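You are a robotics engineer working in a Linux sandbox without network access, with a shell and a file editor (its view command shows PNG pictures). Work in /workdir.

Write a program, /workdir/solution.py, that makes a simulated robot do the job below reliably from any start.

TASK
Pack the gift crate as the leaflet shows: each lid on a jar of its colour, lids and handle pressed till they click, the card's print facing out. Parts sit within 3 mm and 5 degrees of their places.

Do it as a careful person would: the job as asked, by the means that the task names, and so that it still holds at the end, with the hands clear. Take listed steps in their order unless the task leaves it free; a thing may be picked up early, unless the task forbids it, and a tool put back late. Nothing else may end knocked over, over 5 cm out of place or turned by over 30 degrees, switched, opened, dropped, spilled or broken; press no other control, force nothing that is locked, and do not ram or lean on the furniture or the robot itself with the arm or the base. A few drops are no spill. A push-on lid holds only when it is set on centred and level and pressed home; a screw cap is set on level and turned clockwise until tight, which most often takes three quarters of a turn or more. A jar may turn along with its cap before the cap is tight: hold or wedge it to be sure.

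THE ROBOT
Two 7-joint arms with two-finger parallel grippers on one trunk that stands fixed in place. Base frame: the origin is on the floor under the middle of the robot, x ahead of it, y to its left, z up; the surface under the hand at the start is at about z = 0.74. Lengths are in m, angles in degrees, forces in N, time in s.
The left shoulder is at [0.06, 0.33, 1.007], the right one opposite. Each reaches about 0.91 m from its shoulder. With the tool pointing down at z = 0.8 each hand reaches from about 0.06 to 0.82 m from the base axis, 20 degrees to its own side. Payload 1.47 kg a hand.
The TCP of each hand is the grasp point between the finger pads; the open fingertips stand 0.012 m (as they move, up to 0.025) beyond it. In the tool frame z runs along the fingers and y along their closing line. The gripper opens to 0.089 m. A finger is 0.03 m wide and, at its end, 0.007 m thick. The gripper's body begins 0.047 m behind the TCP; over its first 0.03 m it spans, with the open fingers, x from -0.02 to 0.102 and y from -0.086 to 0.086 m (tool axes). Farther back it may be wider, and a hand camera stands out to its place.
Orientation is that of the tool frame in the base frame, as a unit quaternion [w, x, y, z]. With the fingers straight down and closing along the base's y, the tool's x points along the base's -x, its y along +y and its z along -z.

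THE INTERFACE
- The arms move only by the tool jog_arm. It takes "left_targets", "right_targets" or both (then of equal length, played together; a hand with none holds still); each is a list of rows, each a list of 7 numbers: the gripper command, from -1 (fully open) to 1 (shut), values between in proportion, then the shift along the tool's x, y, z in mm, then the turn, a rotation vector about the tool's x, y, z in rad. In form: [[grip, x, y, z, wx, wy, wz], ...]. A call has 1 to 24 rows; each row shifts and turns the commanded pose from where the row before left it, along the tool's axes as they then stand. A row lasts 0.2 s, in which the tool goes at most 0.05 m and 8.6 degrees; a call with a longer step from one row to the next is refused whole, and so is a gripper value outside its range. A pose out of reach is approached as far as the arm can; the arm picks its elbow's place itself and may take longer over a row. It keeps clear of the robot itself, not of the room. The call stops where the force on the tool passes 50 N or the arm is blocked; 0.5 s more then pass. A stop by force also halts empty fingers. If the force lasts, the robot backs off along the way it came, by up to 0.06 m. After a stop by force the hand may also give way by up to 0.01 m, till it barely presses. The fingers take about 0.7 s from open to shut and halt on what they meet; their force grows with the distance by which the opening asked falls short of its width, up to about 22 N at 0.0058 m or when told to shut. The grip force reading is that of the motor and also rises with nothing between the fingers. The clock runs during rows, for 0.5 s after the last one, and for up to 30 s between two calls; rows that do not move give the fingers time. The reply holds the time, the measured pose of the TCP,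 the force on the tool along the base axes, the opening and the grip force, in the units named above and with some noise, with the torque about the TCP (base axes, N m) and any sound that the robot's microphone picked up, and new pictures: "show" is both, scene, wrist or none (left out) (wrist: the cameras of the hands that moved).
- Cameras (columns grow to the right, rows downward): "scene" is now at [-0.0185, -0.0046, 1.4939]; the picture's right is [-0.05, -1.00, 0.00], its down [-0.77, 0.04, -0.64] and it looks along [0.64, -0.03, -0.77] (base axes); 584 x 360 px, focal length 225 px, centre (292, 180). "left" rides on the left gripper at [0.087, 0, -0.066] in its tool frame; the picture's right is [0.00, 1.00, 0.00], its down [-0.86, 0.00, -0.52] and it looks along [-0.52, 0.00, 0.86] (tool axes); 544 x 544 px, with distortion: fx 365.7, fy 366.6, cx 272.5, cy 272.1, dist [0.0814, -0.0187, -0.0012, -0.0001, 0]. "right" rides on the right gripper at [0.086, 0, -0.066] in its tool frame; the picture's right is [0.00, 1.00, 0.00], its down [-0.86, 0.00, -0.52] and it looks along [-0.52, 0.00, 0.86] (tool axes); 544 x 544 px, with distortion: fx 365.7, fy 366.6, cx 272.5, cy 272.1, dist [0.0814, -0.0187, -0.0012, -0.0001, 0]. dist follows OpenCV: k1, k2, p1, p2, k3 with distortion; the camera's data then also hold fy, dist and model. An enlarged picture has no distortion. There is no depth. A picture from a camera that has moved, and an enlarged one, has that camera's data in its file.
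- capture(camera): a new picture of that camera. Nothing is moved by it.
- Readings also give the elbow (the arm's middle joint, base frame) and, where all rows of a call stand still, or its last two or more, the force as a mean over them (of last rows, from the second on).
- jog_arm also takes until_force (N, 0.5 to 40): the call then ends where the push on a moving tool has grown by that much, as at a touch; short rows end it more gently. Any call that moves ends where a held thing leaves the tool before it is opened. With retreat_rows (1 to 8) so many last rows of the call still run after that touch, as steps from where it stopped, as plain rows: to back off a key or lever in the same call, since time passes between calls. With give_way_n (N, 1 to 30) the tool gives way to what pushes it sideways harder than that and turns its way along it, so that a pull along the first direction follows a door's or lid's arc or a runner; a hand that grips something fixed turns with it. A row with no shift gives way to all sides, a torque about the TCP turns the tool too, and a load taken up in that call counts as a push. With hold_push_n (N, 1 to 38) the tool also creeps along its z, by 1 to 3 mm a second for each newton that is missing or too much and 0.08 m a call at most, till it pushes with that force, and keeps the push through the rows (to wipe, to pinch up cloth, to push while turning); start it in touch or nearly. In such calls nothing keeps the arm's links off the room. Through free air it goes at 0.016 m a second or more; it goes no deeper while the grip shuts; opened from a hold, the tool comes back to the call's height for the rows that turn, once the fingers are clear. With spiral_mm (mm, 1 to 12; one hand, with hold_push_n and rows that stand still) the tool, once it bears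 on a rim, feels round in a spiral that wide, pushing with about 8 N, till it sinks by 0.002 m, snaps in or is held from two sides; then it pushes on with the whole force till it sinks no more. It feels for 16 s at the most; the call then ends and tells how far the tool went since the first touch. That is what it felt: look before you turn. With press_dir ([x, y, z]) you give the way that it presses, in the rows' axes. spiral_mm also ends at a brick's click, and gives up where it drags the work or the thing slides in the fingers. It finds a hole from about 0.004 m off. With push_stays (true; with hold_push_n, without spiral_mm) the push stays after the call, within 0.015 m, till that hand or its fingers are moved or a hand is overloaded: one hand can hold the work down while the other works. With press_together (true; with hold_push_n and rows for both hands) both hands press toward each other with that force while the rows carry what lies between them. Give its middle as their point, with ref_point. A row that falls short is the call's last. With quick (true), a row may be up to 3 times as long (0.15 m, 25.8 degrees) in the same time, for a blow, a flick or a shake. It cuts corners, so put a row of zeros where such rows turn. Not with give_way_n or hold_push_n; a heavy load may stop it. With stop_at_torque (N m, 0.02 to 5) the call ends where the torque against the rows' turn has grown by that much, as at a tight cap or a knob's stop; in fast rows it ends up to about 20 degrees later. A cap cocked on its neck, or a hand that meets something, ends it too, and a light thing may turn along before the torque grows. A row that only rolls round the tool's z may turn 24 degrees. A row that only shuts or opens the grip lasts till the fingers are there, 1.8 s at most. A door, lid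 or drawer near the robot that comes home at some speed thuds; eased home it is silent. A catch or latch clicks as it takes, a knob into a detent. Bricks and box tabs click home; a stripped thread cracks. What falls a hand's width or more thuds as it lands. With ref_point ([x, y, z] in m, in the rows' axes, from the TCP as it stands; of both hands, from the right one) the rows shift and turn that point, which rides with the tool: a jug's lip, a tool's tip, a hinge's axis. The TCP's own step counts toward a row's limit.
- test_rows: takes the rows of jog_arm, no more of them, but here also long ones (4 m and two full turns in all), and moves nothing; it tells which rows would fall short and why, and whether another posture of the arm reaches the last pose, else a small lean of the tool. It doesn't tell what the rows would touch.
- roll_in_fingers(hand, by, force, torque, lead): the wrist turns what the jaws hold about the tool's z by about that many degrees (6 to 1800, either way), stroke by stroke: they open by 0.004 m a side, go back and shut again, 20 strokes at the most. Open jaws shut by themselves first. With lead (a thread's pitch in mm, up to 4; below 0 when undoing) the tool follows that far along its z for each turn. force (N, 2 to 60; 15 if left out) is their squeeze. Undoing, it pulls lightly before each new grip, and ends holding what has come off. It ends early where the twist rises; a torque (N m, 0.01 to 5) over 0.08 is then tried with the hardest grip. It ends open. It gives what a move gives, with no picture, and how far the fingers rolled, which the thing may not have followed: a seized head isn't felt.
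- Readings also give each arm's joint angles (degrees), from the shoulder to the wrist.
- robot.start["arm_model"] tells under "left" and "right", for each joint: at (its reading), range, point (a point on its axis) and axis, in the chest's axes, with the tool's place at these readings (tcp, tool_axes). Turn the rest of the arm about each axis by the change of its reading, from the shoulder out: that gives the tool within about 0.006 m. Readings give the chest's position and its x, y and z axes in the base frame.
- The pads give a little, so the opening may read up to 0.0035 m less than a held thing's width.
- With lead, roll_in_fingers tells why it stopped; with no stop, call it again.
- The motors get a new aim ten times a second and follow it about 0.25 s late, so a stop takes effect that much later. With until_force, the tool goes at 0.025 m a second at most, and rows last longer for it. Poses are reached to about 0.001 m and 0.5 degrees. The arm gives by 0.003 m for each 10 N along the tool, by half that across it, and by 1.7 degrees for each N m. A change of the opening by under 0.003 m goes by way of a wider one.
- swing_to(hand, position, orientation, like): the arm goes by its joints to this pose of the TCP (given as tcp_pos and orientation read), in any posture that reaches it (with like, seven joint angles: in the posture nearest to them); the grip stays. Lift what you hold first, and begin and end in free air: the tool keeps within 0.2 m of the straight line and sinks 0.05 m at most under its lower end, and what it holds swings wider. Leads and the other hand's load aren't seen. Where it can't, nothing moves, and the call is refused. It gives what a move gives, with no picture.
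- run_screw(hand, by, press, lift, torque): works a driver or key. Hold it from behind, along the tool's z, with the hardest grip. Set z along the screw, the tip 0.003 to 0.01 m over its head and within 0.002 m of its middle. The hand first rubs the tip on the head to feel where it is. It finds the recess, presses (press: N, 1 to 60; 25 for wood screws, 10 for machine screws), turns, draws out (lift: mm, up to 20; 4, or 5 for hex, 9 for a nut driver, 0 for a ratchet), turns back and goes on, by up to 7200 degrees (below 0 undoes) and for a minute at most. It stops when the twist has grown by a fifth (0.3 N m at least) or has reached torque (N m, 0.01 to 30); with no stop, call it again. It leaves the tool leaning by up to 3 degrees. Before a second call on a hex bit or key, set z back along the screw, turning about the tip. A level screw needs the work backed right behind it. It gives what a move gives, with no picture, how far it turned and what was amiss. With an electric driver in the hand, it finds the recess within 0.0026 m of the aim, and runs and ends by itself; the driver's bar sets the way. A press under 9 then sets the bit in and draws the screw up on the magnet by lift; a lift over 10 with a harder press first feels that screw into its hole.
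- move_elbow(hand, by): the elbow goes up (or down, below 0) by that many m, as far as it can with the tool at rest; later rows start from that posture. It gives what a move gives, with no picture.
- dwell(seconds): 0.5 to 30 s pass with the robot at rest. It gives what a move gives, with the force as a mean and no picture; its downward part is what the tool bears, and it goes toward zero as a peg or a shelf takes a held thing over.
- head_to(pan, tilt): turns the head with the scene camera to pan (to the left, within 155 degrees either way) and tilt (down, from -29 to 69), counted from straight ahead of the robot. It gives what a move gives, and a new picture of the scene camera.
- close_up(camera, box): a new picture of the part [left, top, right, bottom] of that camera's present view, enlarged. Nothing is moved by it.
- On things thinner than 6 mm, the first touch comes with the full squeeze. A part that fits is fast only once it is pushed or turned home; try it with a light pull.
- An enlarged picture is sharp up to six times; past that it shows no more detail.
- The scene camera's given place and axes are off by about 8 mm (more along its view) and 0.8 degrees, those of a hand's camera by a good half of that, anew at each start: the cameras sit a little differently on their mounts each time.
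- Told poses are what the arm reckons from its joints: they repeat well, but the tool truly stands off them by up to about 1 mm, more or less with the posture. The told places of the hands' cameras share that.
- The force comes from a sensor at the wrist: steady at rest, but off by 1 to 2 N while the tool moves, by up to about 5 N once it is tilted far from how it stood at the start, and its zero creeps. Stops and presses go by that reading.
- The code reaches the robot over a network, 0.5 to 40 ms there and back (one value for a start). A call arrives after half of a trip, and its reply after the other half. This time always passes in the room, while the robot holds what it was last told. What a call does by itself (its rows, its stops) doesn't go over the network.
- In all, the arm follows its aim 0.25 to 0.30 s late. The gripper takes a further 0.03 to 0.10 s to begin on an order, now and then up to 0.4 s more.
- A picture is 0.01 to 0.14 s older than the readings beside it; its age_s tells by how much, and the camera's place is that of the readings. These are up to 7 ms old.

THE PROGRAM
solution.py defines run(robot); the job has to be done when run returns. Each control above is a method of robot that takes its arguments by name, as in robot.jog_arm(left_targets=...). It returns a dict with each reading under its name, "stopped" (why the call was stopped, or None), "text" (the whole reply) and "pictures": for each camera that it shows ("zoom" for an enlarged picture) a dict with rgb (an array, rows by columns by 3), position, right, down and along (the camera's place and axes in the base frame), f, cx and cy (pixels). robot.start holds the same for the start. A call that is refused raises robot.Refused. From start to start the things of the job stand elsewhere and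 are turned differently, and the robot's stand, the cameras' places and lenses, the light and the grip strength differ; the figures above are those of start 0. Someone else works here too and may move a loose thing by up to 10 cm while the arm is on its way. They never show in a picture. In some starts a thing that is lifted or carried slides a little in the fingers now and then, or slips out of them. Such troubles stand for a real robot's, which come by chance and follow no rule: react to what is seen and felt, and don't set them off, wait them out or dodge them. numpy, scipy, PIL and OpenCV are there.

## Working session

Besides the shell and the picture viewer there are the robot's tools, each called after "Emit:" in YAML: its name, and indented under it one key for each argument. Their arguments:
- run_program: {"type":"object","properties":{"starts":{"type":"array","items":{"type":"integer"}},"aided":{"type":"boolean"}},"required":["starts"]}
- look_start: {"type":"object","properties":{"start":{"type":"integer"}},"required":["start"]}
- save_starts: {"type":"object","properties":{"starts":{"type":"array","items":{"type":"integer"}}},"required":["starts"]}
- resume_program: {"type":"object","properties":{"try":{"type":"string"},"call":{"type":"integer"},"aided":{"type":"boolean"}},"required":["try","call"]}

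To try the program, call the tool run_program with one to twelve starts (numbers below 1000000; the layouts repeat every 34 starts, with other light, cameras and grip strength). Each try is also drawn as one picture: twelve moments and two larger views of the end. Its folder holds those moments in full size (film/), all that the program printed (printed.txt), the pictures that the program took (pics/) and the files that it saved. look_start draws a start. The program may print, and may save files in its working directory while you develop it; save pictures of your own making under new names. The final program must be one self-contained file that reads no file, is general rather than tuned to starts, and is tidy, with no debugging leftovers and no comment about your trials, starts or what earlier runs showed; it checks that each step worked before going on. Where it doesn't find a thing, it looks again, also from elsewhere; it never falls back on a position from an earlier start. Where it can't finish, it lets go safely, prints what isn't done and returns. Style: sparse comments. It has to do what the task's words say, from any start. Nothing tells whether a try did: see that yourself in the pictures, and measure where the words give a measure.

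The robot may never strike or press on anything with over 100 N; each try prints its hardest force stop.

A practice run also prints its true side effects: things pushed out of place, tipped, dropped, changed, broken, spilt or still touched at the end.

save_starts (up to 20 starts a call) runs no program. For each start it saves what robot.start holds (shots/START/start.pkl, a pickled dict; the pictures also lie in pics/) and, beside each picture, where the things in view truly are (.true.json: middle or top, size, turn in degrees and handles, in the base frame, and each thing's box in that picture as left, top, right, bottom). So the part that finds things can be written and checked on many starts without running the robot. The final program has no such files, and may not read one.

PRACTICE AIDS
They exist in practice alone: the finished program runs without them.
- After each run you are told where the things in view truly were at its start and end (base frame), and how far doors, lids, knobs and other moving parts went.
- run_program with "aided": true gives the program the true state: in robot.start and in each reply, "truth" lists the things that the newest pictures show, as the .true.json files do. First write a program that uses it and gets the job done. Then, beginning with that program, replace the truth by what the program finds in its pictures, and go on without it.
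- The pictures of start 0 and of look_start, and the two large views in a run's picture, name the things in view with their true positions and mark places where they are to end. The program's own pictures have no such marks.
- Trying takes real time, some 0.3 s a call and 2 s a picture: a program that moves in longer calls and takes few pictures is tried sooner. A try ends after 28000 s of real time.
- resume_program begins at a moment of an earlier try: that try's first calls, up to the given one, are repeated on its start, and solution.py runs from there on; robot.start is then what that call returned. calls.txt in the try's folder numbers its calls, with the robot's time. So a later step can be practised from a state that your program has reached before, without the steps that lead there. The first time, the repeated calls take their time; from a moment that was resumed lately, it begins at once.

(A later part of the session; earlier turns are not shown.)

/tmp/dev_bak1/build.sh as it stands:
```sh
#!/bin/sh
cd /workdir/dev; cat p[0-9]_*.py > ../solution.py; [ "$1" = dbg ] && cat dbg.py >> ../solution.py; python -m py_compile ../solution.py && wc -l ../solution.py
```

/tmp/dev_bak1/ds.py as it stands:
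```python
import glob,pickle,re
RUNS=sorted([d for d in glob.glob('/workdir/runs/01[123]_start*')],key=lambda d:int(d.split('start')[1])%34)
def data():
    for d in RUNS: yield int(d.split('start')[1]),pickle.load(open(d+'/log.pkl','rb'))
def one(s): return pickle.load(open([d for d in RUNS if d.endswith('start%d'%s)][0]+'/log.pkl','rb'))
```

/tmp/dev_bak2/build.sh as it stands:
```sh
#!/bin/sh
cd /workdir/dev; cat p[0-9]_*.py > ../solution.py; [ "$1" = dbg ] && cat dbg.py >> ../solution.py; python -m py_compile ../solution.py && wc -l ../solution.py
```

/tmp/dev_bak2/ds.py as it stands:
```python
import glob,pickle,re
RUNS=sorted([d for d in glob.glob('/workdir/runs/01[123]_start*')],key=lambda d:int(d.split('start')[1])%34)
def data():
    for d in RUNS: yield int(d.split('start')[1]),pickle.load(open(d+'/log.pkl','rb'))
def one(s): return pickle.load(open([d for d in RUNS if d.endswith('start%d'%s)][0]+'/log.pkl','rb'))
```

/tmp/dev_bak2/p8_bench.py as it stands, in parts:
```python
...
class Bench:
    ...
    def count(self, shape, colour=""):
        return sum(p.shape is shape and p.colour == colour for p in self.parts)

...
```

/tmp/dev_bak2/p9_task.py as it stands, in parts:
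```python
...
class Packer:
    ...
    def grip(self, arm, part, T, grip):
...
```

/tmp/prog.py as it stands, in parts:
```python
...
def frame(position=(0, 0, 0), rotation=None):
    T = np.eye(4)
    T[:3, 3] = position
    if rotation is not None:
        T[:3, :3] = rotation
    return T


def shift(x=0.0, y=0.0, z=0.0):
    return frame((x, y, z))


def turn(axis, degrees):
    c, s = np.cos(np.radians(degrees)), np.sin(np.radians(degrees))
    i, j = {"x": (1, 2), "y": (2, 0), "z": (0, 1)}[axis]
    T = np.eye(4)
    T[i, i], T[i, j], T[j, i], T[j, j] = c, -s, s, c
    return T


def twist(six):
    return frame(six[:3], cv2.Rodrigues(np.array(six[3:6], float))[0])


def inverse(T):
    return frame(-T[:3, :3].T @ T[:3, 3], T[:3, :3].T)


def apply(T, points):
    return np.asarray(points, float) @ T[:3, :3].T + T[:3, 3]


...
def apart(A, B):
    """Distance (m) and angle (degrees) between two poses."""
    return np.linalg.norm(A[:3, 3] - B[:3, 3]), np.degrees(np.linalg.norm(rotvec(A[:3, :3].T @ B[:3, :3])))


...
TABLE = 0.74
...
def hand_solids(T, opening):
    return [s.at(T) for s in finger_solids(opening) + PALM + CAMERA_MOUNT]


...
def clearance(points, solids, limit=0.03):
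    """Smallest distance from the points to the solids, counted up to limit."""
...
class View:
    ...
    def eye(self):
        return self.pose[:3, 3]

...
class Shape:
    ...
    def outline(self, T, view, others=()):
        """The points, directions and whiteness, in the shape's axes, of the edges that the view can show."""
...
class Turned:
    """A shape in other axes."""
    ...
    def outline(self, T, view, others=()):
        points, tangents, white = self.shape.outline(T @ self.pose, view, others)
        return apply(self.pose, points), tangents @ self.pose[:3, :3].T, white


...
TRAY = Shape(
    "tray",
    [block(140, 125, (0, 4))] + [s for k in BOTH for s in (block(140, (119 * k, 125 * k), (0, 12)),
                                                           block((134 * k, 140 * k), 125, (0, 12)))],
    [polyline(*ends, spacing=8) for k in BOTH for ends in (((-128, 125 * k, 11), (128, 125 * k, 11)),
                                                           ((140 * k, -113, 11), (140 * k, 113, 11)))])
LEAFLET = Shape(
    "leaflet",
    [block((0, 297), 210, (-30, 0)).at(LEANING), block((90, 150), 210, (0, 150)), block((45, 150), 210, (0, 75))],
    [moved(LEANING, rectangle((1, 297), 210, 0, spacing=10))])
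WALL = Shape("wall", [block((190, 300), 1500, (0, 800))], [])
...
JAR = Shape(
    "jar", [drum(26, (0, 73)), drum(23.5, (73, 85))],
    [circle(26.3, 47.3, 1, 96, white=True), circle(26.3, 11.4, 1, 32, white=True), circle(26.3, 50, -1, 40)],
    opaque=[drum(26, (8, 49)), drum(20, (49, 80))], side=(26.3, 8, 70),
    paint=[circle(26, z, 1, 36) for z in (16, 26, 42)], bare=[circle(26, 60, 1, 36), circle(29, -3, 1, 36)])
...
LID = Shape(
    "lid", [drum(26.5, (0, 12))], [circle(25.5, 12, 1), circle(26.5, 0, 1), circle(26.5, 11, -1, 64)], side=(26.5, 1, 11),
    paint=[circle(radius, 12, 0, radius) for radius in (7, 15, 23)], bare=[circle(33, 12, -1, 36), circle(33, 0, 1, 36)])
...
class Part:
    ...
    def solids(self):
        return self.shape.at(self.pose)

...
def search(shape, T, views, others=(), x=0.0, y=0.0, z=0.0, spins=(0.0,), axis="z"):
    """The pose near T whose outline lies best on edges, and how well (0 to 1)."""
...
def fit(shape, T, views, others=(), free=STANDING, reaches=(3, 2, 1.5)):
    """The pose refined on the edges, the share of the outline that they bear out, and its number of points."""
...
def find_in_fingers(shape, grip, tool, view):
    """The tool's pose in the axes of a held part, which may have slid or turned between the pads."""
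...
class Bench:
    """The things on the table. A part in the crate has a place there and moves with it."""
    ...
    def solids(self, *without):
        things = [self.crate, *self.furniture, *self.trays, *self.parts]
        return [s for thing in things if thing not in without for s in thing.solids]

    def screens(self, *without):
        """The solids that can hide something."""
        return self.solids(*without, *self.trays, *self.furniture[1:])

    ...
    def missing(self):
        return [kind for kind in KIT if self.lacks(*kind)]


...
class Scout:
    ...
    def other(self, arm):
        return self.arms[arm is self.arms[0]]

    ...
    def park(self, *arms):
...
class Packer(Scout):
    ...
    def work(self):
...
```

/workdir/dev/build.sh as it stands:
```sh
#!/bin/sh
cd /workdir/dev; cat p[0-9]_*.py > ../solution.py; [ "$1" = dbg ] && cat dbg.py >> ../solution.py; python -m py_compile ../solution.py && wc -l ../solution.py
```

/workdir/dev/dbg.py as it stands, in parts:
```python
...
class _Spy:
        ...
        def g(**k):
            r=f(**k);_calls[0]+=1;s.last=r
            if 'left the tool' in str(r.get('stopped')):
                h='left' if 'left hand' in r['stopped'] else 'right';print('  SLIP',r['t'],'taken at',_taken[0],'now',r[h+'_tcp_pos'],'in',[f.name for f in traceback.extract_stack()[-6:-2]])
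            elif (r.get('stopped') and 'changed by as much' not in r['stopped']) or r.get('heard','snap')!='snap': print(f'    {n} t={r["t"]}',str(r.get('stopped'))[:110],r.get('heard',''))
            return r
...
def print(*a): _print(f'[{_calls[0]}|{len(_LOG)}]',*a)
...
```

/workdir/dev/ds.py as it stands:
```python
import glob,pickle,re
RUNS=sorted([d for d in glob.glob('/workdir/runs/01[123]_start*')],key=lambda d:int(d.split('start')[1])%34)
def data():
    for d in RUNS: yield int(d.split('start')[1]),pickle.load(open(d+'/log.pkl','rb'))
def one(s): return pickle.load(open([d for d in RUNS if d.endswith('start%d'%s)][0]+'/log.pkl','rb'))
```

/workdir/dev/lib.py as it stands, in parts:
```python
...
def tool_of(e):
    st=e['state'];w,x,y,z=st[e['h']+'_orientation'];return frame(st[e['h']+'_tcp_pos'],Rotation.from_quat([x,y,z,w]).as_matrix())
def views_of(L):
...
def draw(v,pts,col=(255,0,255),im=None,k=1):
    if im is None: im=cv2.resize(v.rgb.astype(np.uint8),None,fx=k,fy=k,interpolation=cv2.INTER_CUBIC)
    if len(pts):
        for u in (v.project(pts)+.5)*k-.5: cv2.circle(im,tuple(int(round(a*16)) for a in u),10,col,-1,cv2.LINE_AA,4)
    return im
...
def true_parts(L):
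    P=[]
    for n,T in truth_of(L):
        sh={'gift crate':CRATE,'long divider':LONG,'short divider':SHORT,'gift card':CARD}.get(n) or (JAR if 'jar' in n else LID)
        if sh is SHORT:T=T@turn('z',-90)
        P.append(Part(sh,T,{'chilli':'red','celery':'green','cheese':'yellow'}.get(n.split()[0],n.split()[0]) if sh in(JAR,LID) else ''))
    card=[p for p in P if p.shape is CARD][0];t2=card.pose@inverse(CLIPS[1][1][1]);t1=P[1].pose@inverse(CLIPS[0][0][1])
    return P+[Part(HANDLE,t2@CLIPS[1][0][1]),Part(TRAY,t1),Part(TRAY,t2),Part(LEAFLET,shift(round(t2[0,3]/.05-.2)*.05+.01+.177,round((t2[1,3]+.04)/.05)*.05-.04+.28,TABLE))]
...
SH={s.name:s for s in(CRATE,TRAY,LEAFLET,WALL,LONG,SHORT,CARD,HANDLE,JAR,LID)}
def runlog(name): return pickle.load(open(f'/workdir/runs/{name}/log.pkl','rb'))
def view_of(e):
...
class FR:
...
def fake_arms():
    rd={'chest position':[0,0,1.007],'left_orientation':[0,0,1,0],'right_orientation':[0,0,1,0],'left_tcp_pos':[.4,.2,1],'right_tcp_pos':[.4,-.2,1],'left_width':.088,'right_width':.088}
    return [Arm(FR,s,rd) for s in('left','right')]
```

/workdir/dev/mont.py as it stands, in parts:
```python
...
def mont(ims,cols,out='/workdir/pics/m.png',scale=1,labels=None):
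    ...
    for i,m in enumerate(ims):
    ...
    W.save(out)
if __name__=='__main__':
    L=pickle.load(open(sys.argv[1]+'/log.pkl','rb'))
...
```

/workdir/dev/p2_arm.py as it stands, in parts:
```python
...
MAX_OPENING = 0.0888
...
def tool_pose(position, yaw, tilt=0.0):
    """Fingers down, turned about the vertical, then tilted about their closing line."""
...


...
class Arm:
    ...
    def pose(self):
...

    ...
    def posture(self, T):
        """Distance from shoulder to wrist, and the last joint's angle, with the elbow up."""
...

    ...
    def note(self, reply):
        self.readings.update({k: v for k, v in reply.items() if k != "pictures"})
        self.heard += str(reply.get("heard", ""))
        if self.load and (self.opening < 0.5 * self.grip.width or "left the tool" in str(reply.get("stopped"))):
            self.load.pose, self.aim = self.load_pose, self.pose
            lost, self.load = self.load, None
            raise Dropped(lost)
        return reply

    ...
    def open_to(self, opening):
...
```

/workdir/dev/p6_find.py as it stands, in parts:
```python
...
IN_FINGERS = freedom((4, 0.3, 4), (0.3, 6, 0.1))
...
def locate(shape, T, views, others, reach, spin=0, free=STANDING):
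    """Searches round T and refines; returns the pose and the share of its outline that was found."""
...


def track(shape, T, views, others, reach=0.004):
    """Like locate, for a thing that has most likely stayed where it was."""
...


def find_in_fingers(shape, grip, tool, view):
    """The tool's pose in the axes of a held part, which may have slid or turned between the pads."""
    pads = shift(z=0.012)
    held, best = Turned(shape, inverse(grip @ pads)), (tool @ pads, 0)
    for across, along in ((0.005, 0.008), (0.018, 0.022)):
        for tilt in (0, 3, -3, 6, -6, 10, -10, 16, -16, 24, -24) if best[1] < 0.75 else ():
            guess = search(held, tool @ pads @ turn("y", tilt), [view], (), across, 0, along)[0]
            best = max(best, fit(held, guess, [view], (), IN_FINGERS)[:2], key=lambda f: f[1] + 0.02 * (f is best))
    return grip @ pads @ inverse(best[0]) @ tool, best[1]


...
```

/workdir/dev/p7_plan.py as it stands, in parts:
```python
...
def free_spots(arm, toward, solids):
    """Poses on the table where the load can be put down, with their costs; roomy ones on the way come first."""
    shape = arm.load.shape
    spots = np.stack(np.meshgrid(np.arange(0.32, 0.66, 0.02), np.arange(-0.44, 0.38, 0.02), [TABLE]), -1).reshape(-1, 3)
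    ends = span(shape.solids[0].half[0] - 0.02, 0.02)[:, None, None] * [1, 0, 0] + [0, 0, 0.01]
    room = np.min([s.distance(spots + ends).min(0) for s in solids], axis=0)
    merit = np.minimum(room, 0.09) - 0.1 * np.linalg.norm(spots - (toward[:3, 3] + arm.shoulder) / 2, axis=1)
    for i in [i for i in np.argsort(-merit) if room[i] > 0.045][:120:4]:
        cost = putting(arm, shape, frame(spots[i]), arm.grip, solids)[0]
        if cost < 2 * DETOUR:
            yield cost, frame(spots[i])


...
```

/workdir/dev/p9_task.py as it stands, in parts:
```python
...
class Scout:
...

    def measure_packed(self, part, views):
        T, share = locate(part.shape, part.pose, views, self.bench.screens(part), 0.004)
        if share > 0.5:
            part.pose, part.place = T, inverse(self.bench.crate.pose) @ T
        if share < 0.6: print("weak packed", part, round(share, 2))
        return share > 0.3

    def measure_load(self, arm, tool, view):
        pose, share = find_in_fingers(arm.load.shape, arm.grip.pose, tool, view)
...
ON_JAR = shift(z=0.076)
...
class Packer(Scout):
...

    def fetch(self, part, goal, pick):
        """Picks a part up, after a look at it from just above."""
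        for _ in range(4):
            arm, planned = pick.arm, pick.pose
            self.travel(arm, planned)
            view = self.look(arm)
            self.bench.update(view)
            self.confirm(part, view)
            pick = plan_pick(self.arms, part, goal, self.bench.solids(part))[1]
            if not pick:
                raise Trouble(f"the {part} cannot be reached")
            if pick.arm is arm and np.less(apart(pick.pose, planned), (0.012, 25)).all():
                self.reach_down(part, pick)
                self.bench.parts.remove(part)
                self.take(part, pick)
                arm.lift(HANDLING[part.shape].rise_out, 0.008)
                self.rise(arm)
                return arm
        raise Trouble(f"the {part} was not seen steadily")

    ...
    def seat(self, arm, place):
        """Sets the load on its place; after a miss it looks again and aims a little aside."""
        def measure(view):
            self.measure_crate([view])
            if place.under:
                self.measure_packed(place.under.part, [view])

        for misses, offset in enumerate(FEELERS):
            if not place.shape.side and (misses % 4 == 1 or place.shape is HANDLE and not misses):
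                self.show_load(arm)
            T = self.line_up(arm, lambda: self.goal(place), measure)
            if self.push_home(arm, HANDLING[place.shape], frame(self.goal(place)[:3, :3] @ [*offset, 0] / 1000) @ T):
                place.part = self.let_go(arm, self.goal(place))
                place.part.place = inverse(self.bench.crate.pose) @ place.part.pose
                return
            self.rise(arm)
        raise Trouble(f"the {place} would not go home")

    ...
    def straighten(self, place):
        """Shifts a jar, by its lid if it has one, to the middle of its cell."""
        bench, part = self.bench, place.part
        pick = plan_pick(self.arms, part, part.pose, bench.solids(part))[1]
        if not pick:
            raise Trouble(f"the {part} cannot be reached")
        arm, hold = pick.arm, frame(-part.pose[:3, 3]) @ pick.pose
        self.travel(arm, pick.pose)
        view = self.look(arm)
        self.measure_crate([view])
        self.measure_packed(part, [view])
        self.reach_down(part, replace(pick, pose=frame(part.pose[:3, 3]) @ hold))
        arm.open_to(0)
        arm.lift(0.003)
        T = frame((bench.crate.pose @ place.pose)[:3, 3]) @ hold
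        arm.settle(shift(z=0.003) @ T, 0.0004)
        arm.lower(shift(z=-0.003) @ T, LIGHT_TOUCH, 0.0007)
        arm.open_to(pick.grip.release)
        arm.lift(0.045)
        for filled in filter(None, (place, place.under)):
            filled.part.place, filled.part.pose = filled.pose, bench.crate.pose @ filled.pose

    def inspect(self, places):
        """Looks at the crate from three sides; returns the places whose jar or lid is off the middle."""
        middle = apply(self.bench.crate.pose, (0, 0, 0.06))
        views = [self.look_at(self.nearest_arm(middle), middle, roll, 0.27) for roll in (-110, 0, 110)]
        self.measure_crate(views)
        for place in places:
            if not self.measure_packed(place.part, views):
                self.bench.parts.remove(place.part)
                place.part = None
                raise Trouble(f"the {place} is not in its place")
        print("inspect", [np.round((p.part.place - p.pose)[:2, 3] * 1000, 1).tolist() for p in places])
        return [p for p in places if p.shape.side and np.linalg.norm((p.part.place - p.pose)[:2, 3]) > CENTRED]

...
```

```bash
cd /workdir/dev; cat > mock.py <<'E'
# logic test without pictures: perception replaced by the truth
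from lib import *
class Refused(Exception): pass
class Mock:
    Refused=Refused
    def __init__(s):
        s.T={'left':tool_pose((.41,.21,1.03),0),'right':tool_pose((.43,-.17,1.06),0)};s.w={'left':.0888,'right':.0888};s.n=0;s.pk=None
        pic=dict(right=[1,0,0],down=[0,1,0],along=[0,0,1],position=[0,0,0])
        s.start={**FR.start,**s.rd(),'chest position':[0,0,1.007],'pictures':{'left':pic,'right':pic}}
    def rd(s,**k):
        d={'stopped':None,'t':0,**k};s.n+=1
        for h in s.T:
            x,y,z,w=Rotation.from_matrix(s.T[h][:3,:3]).as_quat();d[h+'_orientation']=[w,x,y,z];d[h+'_tcp_pos']=s.T[h][:3,3].tolist();d[h+'_width']=s.w[h]
        return d
    def jog_arm(s,left_targets=None,right_targets=None,until_force=None):
        h='left' if left_targets else 'right';arm=s.pk.arms[h=='right'];rows=left_targets or right_targets;assert len(rows)<=24
        for r in rows:
            assert np.linalg.norm(r[1:4])<=50 and np.linalg.norm(r[4:])<np.radians(8.6),r
            s.T[h]=s.T[h]@twist([*np.divide(r[1:4],1000),*r[4:]]);s.w[h]=max((1-r[0])*.0444,s.hold.get(h,0) if r[0]>-1 else 0)
            if until_force and arm.load:
                P=s.T[h]@inverse(arm.grip.pose);g=[p for st in s.pk.steps for p in st if not p.part and str(p)==str(arm.load) and np.linalg.norm((s.pk.bench.crate.pose@p.pose-P)[:2,3])<.004]
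                z=(s.pk.bench.crate.pose@g[0].pose)[2,3] if g else TABLE
                if P[2,3]<z: s.T[h]=shift(z=z-P[2,3])@s.T[h];return s.rd(stopped='touch',heard='snap')
        return s.rd()
    def swing_to(s,hand,position,orientation,like):
        s.T[hand]=frame(position,Rotation.from_quat(orientation[1:]+orientation[:1]).as_matrix());return s.rd()
    hold={}
class P2(Packer):
    def look(s,arm):
        if not arm.load: arm.open_to(MAX_OPENING)
    def get_bearings(s,pan): s.park()
    def survey(s): pass
    def look_again(s): s.park()
    def confirm(s,*a): pass
    def measure_crate(s,*a): pass
    def measure_packed(s,part,v):
        if part.shape is LID and not getattr(s,'once',0): s.once=1;part.place=shift(.003)@part.place;part.pose=s.bench.crate.pose@part.place
        return True
    def measure_load(s,*a): pass
    def show_load(s,arm):
        try: Packer.show_load(s,arm)
        except AttributeError:
            o=s.other(arm);print('  show: clearance',round(clearance(apply(o.pose,o.points),hand_solids(arm.pose,arm.opening),.2),3),np.round(o.posture(o.pose),2),np.round(arm.posture(arm.pose),2))
    def take(s,part,pick): s.robot.hold[pick.arm.side]=pick.grip.width;Packer.take(s,part,pick)
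    def put_down(s,arm,T): print('put down',arm.load,T[:2,3]);Packer.put_down(s,arm,T)
    def hand_over(s,arm,T): print('hand over',arm.load);Packer.hand_over(s,arm,T)
Bench.update=lambda s,v:None
def mock(s):
    P=true_parts(one(s));R=Mock();pk=P2(R);R.pk=pk;B=pk.bench
    for a in pk.arms:a.camera.mount=frame((.087,0,-.066),np.array([[0,1,0],[-.855,0,-.519],[-.519,0,.855]]).T)
    B.crate=P[0];B.trays=[p for p in P if p.shape is TRAY];B.furniture=[P[-1],Part(WALL,frame(P[-1].pose[:3,3]))];B.parts=[p for p in P[1:] if p.shape not in(TRAY,LEAFLET)]
    for sh,c in B.missing():
        xy=max(((x,y) for x in np.arange(.35,.6,.03) for y in np.arange(-.4,.3,.03)),key=lambda p:clearance(np.array([[*p,.75]]),B.solids(),.2));B.parts.append(Part(sh,shift(*xy,TABLE),c))
    return pk
if __name__=='__main__':
  for s in map(int,sys.argv[1:]):
    pk=mock(s);t=time.time();pk.work();print(s,'calls',pk.robot.n,round(time.time()-t))
E
python mock.py 46 14 2>&1 | grep -v "^inspect" | tail -40
```

```text
hand over short divider
Trying again: the red lid cannot be reached.
Trying again: the red lid cannot be reached.
Trying again: the red lid cannot be reached.
Trying again: the red lid cannot be reached.
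Trying again: the red lid cannot be reached.
Trying again: the red lid cannot be reached.
Trying again: the red lid cannot be reached.
Traceback (most recent call last):
  File "/workdir/dev/mock.py", line 57, in <module>
    pk=mock(s);t=time.time();pk.work();print(s,'calls',pk.robot.n,round(time.time()-t))
                             ~~~~~~~^^
  File "/tmp/prog.py", line 1748, in work
    self.keep_trying(lambda: self.set_right([p for p in step if p.part]))
    ~~~~~~~~~~~~~~~~^^^^^^^^^^^^^^^^^^^^^^^^^^^^^^^^^^^^^^^^^^^^^^^^^^^^^
  File "/tmp/prog.py", line 1738, in keep_trying
    raise Trouble("too many tries")
lib.Trouble: too many tries
```

```bash
cd /workdir/dev; cat > t10.py <<'E'
from lib import *
for n in sys.argv[1:]:
  L=runlog(n);out=[]
  for i,e in enumerate(L):
    if e['load'] and e['load'][0] in('jar','lid'):
        T=e['tool']@e['grasp'];sh=SH[e['load'][0]];v=view_of(e);h=[[0,0,{'jar':.0425,'lid':.006}[sh.name]]]
        t=min(e['truth'],key=lambda t:np.linalg.norm(np.array(t['centre'])-apply(T,h)[0]),default=None)
        f=lambda T:((np.array(t['centre'])-apply(T,h)[0])@e['tool'][:3,:3]*1000).round(1)
        if not t or np.abs(f(T)).max()>20: continue
        t0=time.time();res=[]
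        for d in (np.eye(4),shift(.003,0,-.004)@turn('y',3),shift(-.012,0,.013)@turn('y',-5)):
            g,share=find_in_fingers(sh,inverse(e['grasp'])@d,e['tool'],v);M=e['tool']@inverse(g);res.append(f"{f(M)} {np.degrees(np.arccos(M[2,2])):.1f} {share:.2f}")
        print(i,sh.name,'tilt',t['tilt'],' | '.join(res),round(time.time()-t0,1))
E
python t10.py 017_start7 017_start0
```

```text
18 jar tilt 0 [0.6 0.1 0. ] 0.1 0.96 | [0.6 0.1 0.1] 0.1 0.96 | [-7.4  0.1 18.3] 13.1 0.75 0.5
21 jar tilt 1 [ 0.4 -0.2  0.1] 0.4 0.99 | [ 0.4 -0.2  0.1] 0.4 0.99 | [ 0.4 -0.2  0. ] 0.4 0.99 0.8
24 jar tilt 1 [ 0.8 -0.  -0.5] 0.4 0.92 | [ 0.8 -0.  -0.3] 0.5 0.92 | [-5.9 -0.3  3.3] 18.4 0.76 0.5
29 jar tilt 0 [ 0.2 -0.2 -0.2] 0.3 0.99 | [ 0.2 -0.2 -0.1] 0.3 0.99 | [ 0.2 -0.2 -0.2] 0.4 0.99 0.8
32 jar tilt 0 [-0.  -0.4 -0.1] 0.5 0.97 | [-0.1 -0.4 -0. ] 0.4 0.95 | [-0.  -0.4 -0.1] 0.5 0.95 0.8
35 jar tilt 0 [ 0.8 -0.2 -0.6] 0.4 0.97 | [ 0.8 -0.2 -0.5] 0.3 0.97 | [ 0.7 -0.2 -0.3] 0.3 0.98 0.6
38 lid tilt 0 [-0.2 -0.2  0.5] 0.2 0.96 | [-0.3 -0.2  0.5] 0.2 0.94 | [-5.7 -0.4  1.8] 8.1 0.75 0.5
41 lid tilt 0 [-0.2 -0.   1.4] 0.3 0.93 | [-0.1 -0.   1.4] 0.3 0.93 | [-0.2 -0.   1.5] 0.3 0.93 0.7
44 lid tilt 1 [-0.2 -0.5  0.9] 0.8 0.93 | [ 1.4 -0.4 -1.1] 3.0 0.80 | [-7.1 -0.6  2. ] 8.8 0.77 0.5
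47 lid tilt 0 [0.  0.6 1. ] 0.4 0.86 | [0.  0.6 1.1] 0.4 0.86 | [-0.1  0.6  1.2] 0.6 0.84 0.7
50 lid tilt 0 [-0.1 -0.3  1.3] 0.7 0.93 | [-0.2 -0.3  1.3] 0.7 0.93 | [-5.8 -0.4  1.8] 9.6 0.78 0.5
33 jar tilt 2 [ 0.2 -0.2  0.1] 1.6 0.97 | [ 0.2 -0.2  0.1] 1.6 0.97 | [ 0.2 -0.2  0.1] 1.6 0.97 0.8
36 jar tilt 2 [ 1.1 -0.2 -1.4] 1.6 0.85 | [ 1.1 -0.2 -1.5] 1.6 0.86 | [-4.9 -0.7 17.5] 21.5 0.88 0.5
37 jar tilt 6 [ 1.6 -0.4 -1.3] 1.2 0.82 | [ 1.3 -0.5 -0.4] 1.0 0.79 | [-1.4 -0.7  7.5] 12.5 0.89 0.5
41 jar tilt 0 [ 2.4 -0.2  6.6] 23.4 1.00 | [ 0.9  0.1 -1.3] 0.4 0.97 | [ 2.2 -0.2  5.6] 19.3 1.00 0.7
44 jar tilt 0 [ 1.1 -0.2 -1.6] 0.1 0.97 | [ 1.  -0.2 -1.5] 0.0 0.97 | [ 1.1 -0.2 -1.6] 0.1 0.97 0.8
47 jar tilt 0 [ 1.9  0.1 -1.5] 0.2 0.94 | [ 1.8  0.1 -1.4] 0.2 0.95 | [ 2.3  0.2 -2.5] 0.4 0.96 0.8
```

```bash
cd /workdir/dev; cat > t13.py <<'E'
from lib import *
L=runlog('017_start0');ims=[]
for i in (36,37,41,47):
    e=L[i];v=view_of(e);sh=JAR
    for d in (shift(.003,0,-.004)@turn('y',3),shift(-.012,0,.013)@turn('y',-5)):
        g,share=find_in_fingers(sh,inverse(e['grasp'])@d,e['tool'],v);M=e['tool']@inverse(g)
        ims.append(draw(v,apply(M,sh.outline(M,v)[0]),(0,255,255)))
print(mont(ims,4))
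E
python t13.py; cat mont.py
```

```text
None
import sys,pickle,numpy as np
from PIL import Image, ImageDraw
def mont(ims,cols,out='/workdir/pics/m.png',scale=1,labels=None):
    ims=[Image.fromarray(np.asarray(m,np.uint8)) if not isinstance(m,Image.Image) else m for m in ims]
    ims=[m.resize((int(m.width*scale),int(m.height*scale)),Image.LANCZOS) for m in ims]
    w=max(m.width for m in ims);h=max(m.height for m in ims)
    W=Image.new('RGB',(w*cols,h*((len(ims)+cols-1)//cols)))
    for i,m in enumerate(ims):
        W.paste(m,((i%cols)*w,(i//cols)*h)); ImageDraw.Draw(W).text(((i%cols)*w+3,(i//cols)*h+3),str(labels[i] if labels else i),fill=(255,0,255))
    W.save(out)
if __name__=='__main__':
    L=pickle.load(open(sys.argv[1]+'/log.pkl','rb'))
    idx=[int(a) for a in sys.argv[3:]] or range(len(L))
    mont([L[i]['pic']['rgb'] for i in idx],int(sys.argv[2]),labels=list(idx))
```

View /workdir/pics/m.png

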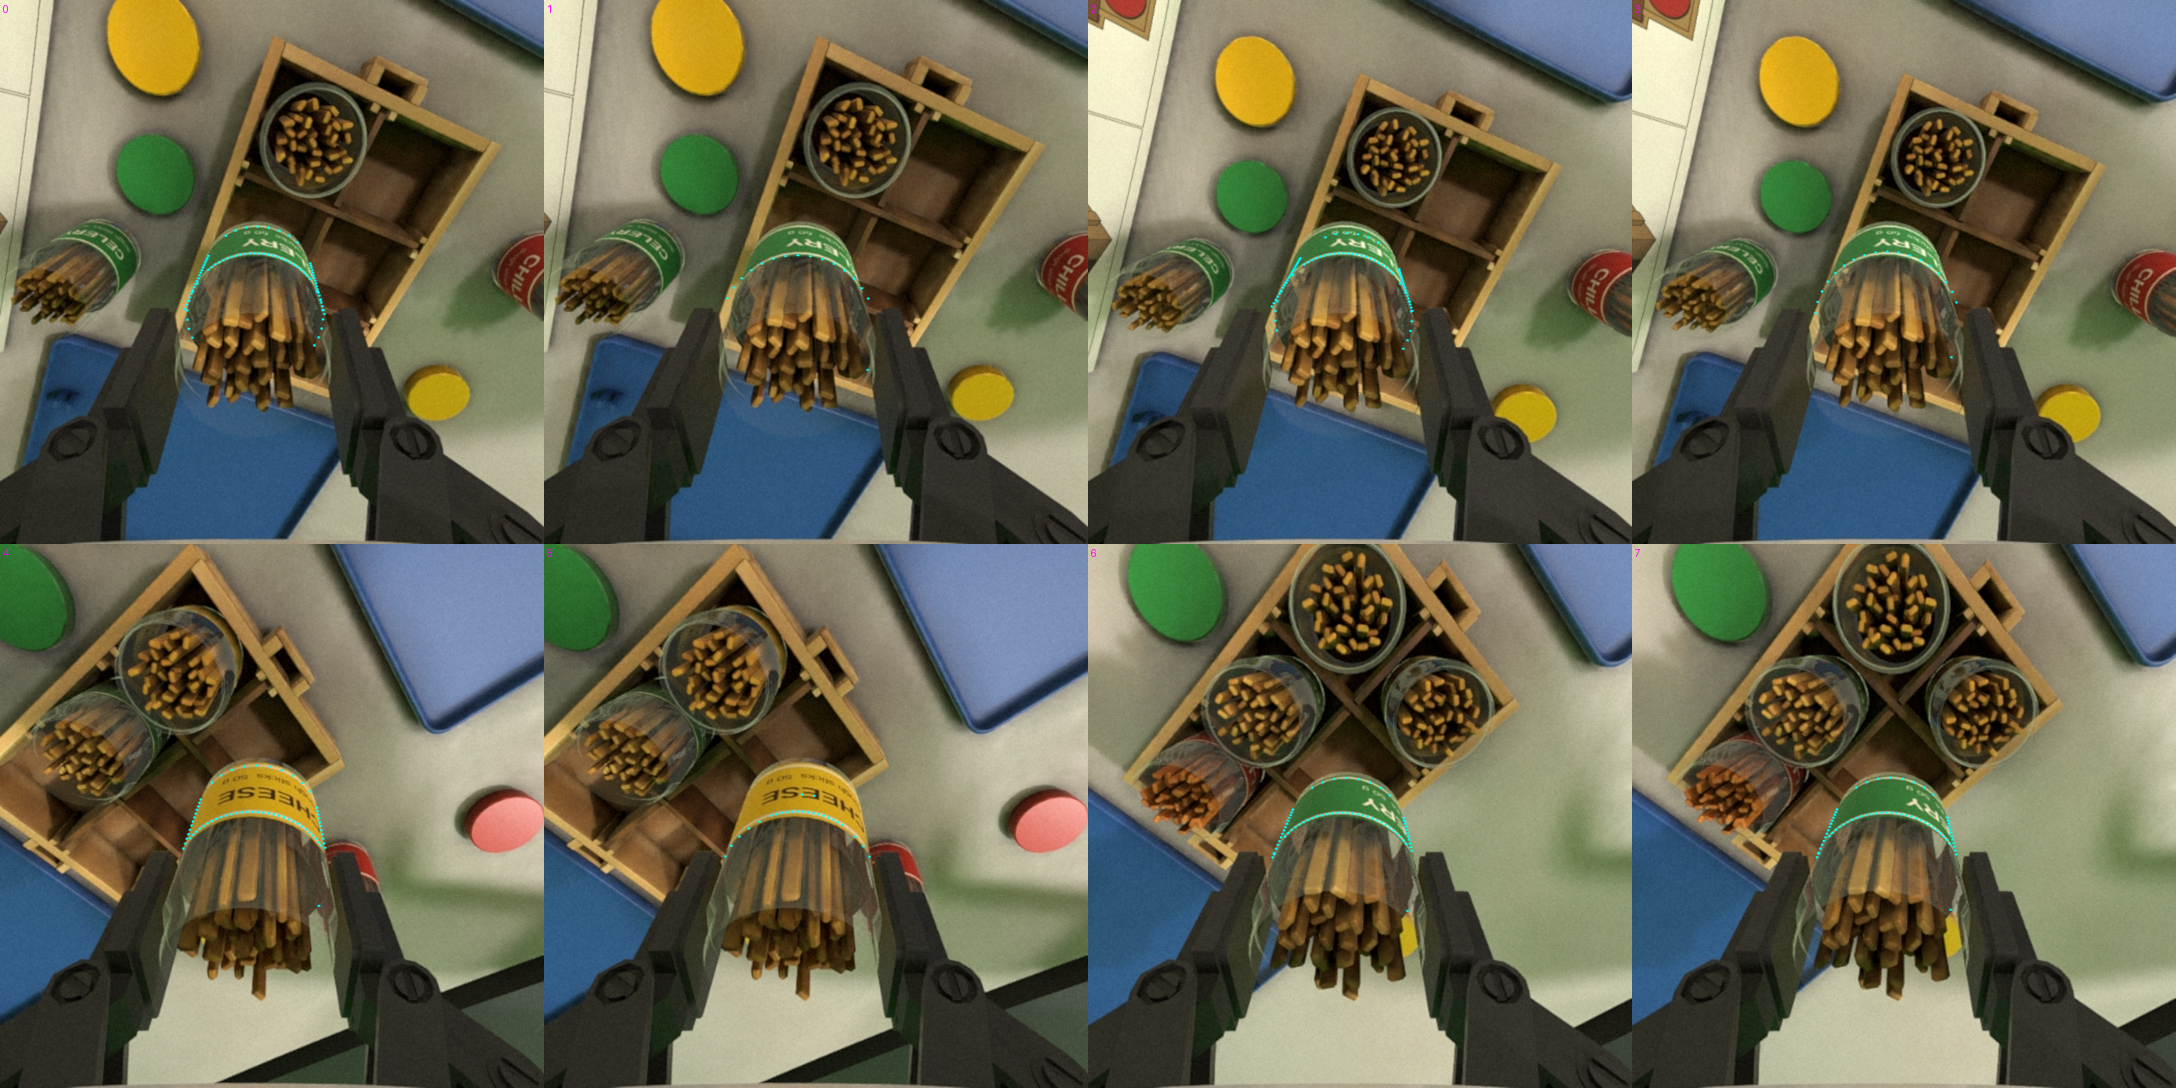

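```bash
cd /workdir/dev; python - <<'E'
def sub(f,a,b):
    s=open(f).read();assert s.count(a)==1,(f,a,s.count(a));open(f,'w').write(s.replace(a,b))
def subfn(f,name,new):
    s=open(f).read();i=s.index(name);j=s.find('\n\n\n',i);open(f,'w').write(s[:i]+new+(s[j:] if j>0 else '\n'))
subfn('p6_find.py','def find_in_fingers','''def find_in_fingers(shape, grip, tool, view):
    """The tool's pose in the axes of a held part, which may have slid or turned between the pads."""
    pads = shift(z=0.012)
    held, start = Turned(shape, inverse(grip @ pads)), tool @ pads
    guesses = [start] + [search(held, start @ turn("y", tilt), [view], (), *reach)[0]
                         for tilt in (0, 3, -3, 6, -6, 10, -10, 16, -16, 24, -24) for reach in ((0.005, 0, 0.008), (0.018, 0, 0.022))]
    T, share, _ = max((fit(held, T, [view], (), IN_FINGERS) for T in guesses),
                      key=lambda f: f[2] * (f[1] - 0.55) - 0.5 * apart(f[0], start)[1])
    return grip @ pads @ inverse(T) @ tool, share''')
sub('p9_task.py','''    def measure_packed(self, part, views):
        T, share = locate(part.shape, part.pose, views, self.bench.screens(part), 0.004)
        if share > 0.5:
            part.pose, part.place = T, inverse(self.bench.crate.pose) @ T
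        if share < 0.6: print("weak packed", part, round(share, 2))
        return share > 0.3

''','')
sub('p9_task.py','''    def fetch(self, part''','''    def settle_in(self, place, pose):
        """Notes where a packed part is; a lid takes its jar along."""
        place.part.pose, place.part.place = pose, inverse(self.bench.crate.pose) @ pose
        if place.under:
            self.settle_in(place.under, pose @ inverse(ON_JAR))

    def measure_packed(self, place, views):
        """Returns whether the part is there."""
        T, share = track(place.shape, place.part.pose, views, self.bench.screens(place.part))
        if share > 0.5:
            self.settle_in(place, T)
        if share < 0.6: print("weak packed", place, round(share, 2))
        return share > 0.3

    def fetch(self, part''')
sub('p9_task.py','self.measure_packed(place.under.part, [view])','self.measure_packed(place.under, [view])')
sub('p9_task.py','self.measure_packed(part, [view])','self.measure_packed(place, [view])')
sub('p9_task.py','self.measure_packed(place.part, views)','self.measure_packed(place, views)')
sub('p9_task.py','''                place.part.place = inverse(self.bench.crate.pose) @ place.part.pose
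''','''                self.settle_in(place, place.part.pose)
''')
sub('p9_task.py','''        for filled in filter(None, (place, place.under)):
            filled.part.place, filled.part.pose = filled.pose, bench.crate.pose @ filled.pose
''','''        self.settle_in(place, bench.crate.pose @ place.pose)
''')
sub('mock.py','''    def measure_packed(s,part,v):
        if part.shape is LID and not getattr(s,'once',0): s.once=1;part.place=shift(.003)@part.place;part.pose=s.bench.crate.pose@part.place''','''    def measure_packed(s,place,v):
        if place.shape is LID and not getattr(s,'once',0): s.once=1;s.settle_in(place,shift(.003)@place.part.pose)''')
E
python t10.py 017_start7 017_start0 & python mock.py 46 14 2>&1 | grep -v "^inspect" | tail -40; wait
```

```text
18 jar tilt 0 [0.6 0.1 0.1] 0.1 0.96 | [0.6 0.1 0.1] 0.1 0.96 | [ 1.6  0.2 -3.2] 3.3 0.94 1.4
21 jar tilt 1 [ 0.4 -0.2  0.1] 0.4 0.99 | [ 0.4 -0.2  0.1] 0.4 0.99 | [ 0.4 -0.2  0. ] 0.4 0.99 1.4
24 jar tilt 1 [ 0.8 -0.  -0.5] 0.4 0.92 | [ 0.8 -0.  -0.3] 0.5 0.92 | [ 0.8 -0.  -0.4] 0.4 0.92 1.4
29 jar tilt 0 [ 0.1 -0.2 -0.1] 0.3 0.99 | [ 0.1 -0.2 -0.1] 0.3 0.99 | [ 1.4 -0.1 -3.9] 3.6 0.96 1.4
32 jar tilt 0 [-0.1 -0.4 -0. ] 0.4 0.97 | [-0.1 -0.4 -0. ] 0.4 0.95 | [-0.  -0.4 -0.1] 0.5 0.95 1.4
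35 jar tilt 0 [ 0.8 -0.2 -0.4] 0.3 0.97 | [ 0.8 -0.2 -0.5] 0.3 0.97 | [ 0.7 -0.2 -0.3] 0.3 0.98 1.3
38 lid tilt 0 [-0.2 -0.2  0.5] 0.2 0.96 | [-0.3 -0.2  0.5] 0.2 0.94 | [-0.3 -0.2  0.6] 0.2 0.93 1.2
41 lid tilt 0 [-0.2 -0.   1.5] 0.2 0.93 | [-0.1 -0.   1.4] 0.3 0.93 | [-0.2 -0.   1.5] 0.3 0.93 1.2
44 lid tilt 1 [-0.2 -0.5  0.9] 0.9 0.95 | [-0.2 -0.5  0.9] 0.9 0.95 | [-0.2 -0.5  0.9] 0.8 0.93 1.2
47 lid tilt 0 [0.  0.6 1. ] 0.4 0.86 | [0.  0.6 1.1] 0.4 0.86 | [-0.1  0.6  1.2] 0.6 0.84 1.2
50 lid tilt 0 [-0.1 -0.3  1.3] 0.7 0.93 | [-0.2 -0.3  1.3] 0.7 0.94 | [-0.2 -0.3  1.3] 0.7 0.93 1.2
33 jar tilt 2 [ 0.2 -0.2  0.1] 1.6 0.97 | [ 0.2 -0.2  0.1] 1.6 0.97 | [ 0.2 -0.2  0.1] 1.6 0.97 1.4
36 jar tilt 2 [ 1.1 -0.2 -1.4] 1.6 0.85 | [ 1.1 -0.2 -1.5] 1.6 0.86 | [ 1.4 -0.6  0.3] 6.6 0.84 1.2
37 jar tilt 6 [ 1.6 -0.4 -1.3] 1.2 0.82 | [ 1.6 -0.4 -1.1] 1.2 0.81 | [ 0.4 -0.2 -0.9] 5.9 0.81 1.1
41 jar tilt 0 [ 0.9  0.1 -1.4] 0.4 0.97 | [ 0.8  0.1 -1.2] 0.4 0.97 | [ 0.9  0.1 -1.5] 0.4 0.97 1.3
44 jar tilt 0 [ 1.1 -0.2 -1.6] 0.1 0.97 | [ 1.  -0.2 -1.4] 0.0 0.97 | [ 1.1 -0.2 -1.6] 0.1 0.97 1.3
47 jar tilt 0 [ 1.8  0.1 -1.4] 0.2 0.95 | [ 1.8  0.1 -1.4] 0.2 0.95 | [ 2.3  0.2 -2.5] 0.4 0.96 1.3
hand over short divider
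  show: clearance 0.074 [  0.48 128.61] [ 0.47 31.18]
46 calls 395 86
hand over short divider
put down handle [ 0.36 -0.22]
  show: clearance 0.074 [  0.48 128.61] [ 0.47 31.18]
14 calls 418 65
```

```bash
cd /workdir/dev; ./build.sh dbg
```

```text
1826 ../solution.py
```

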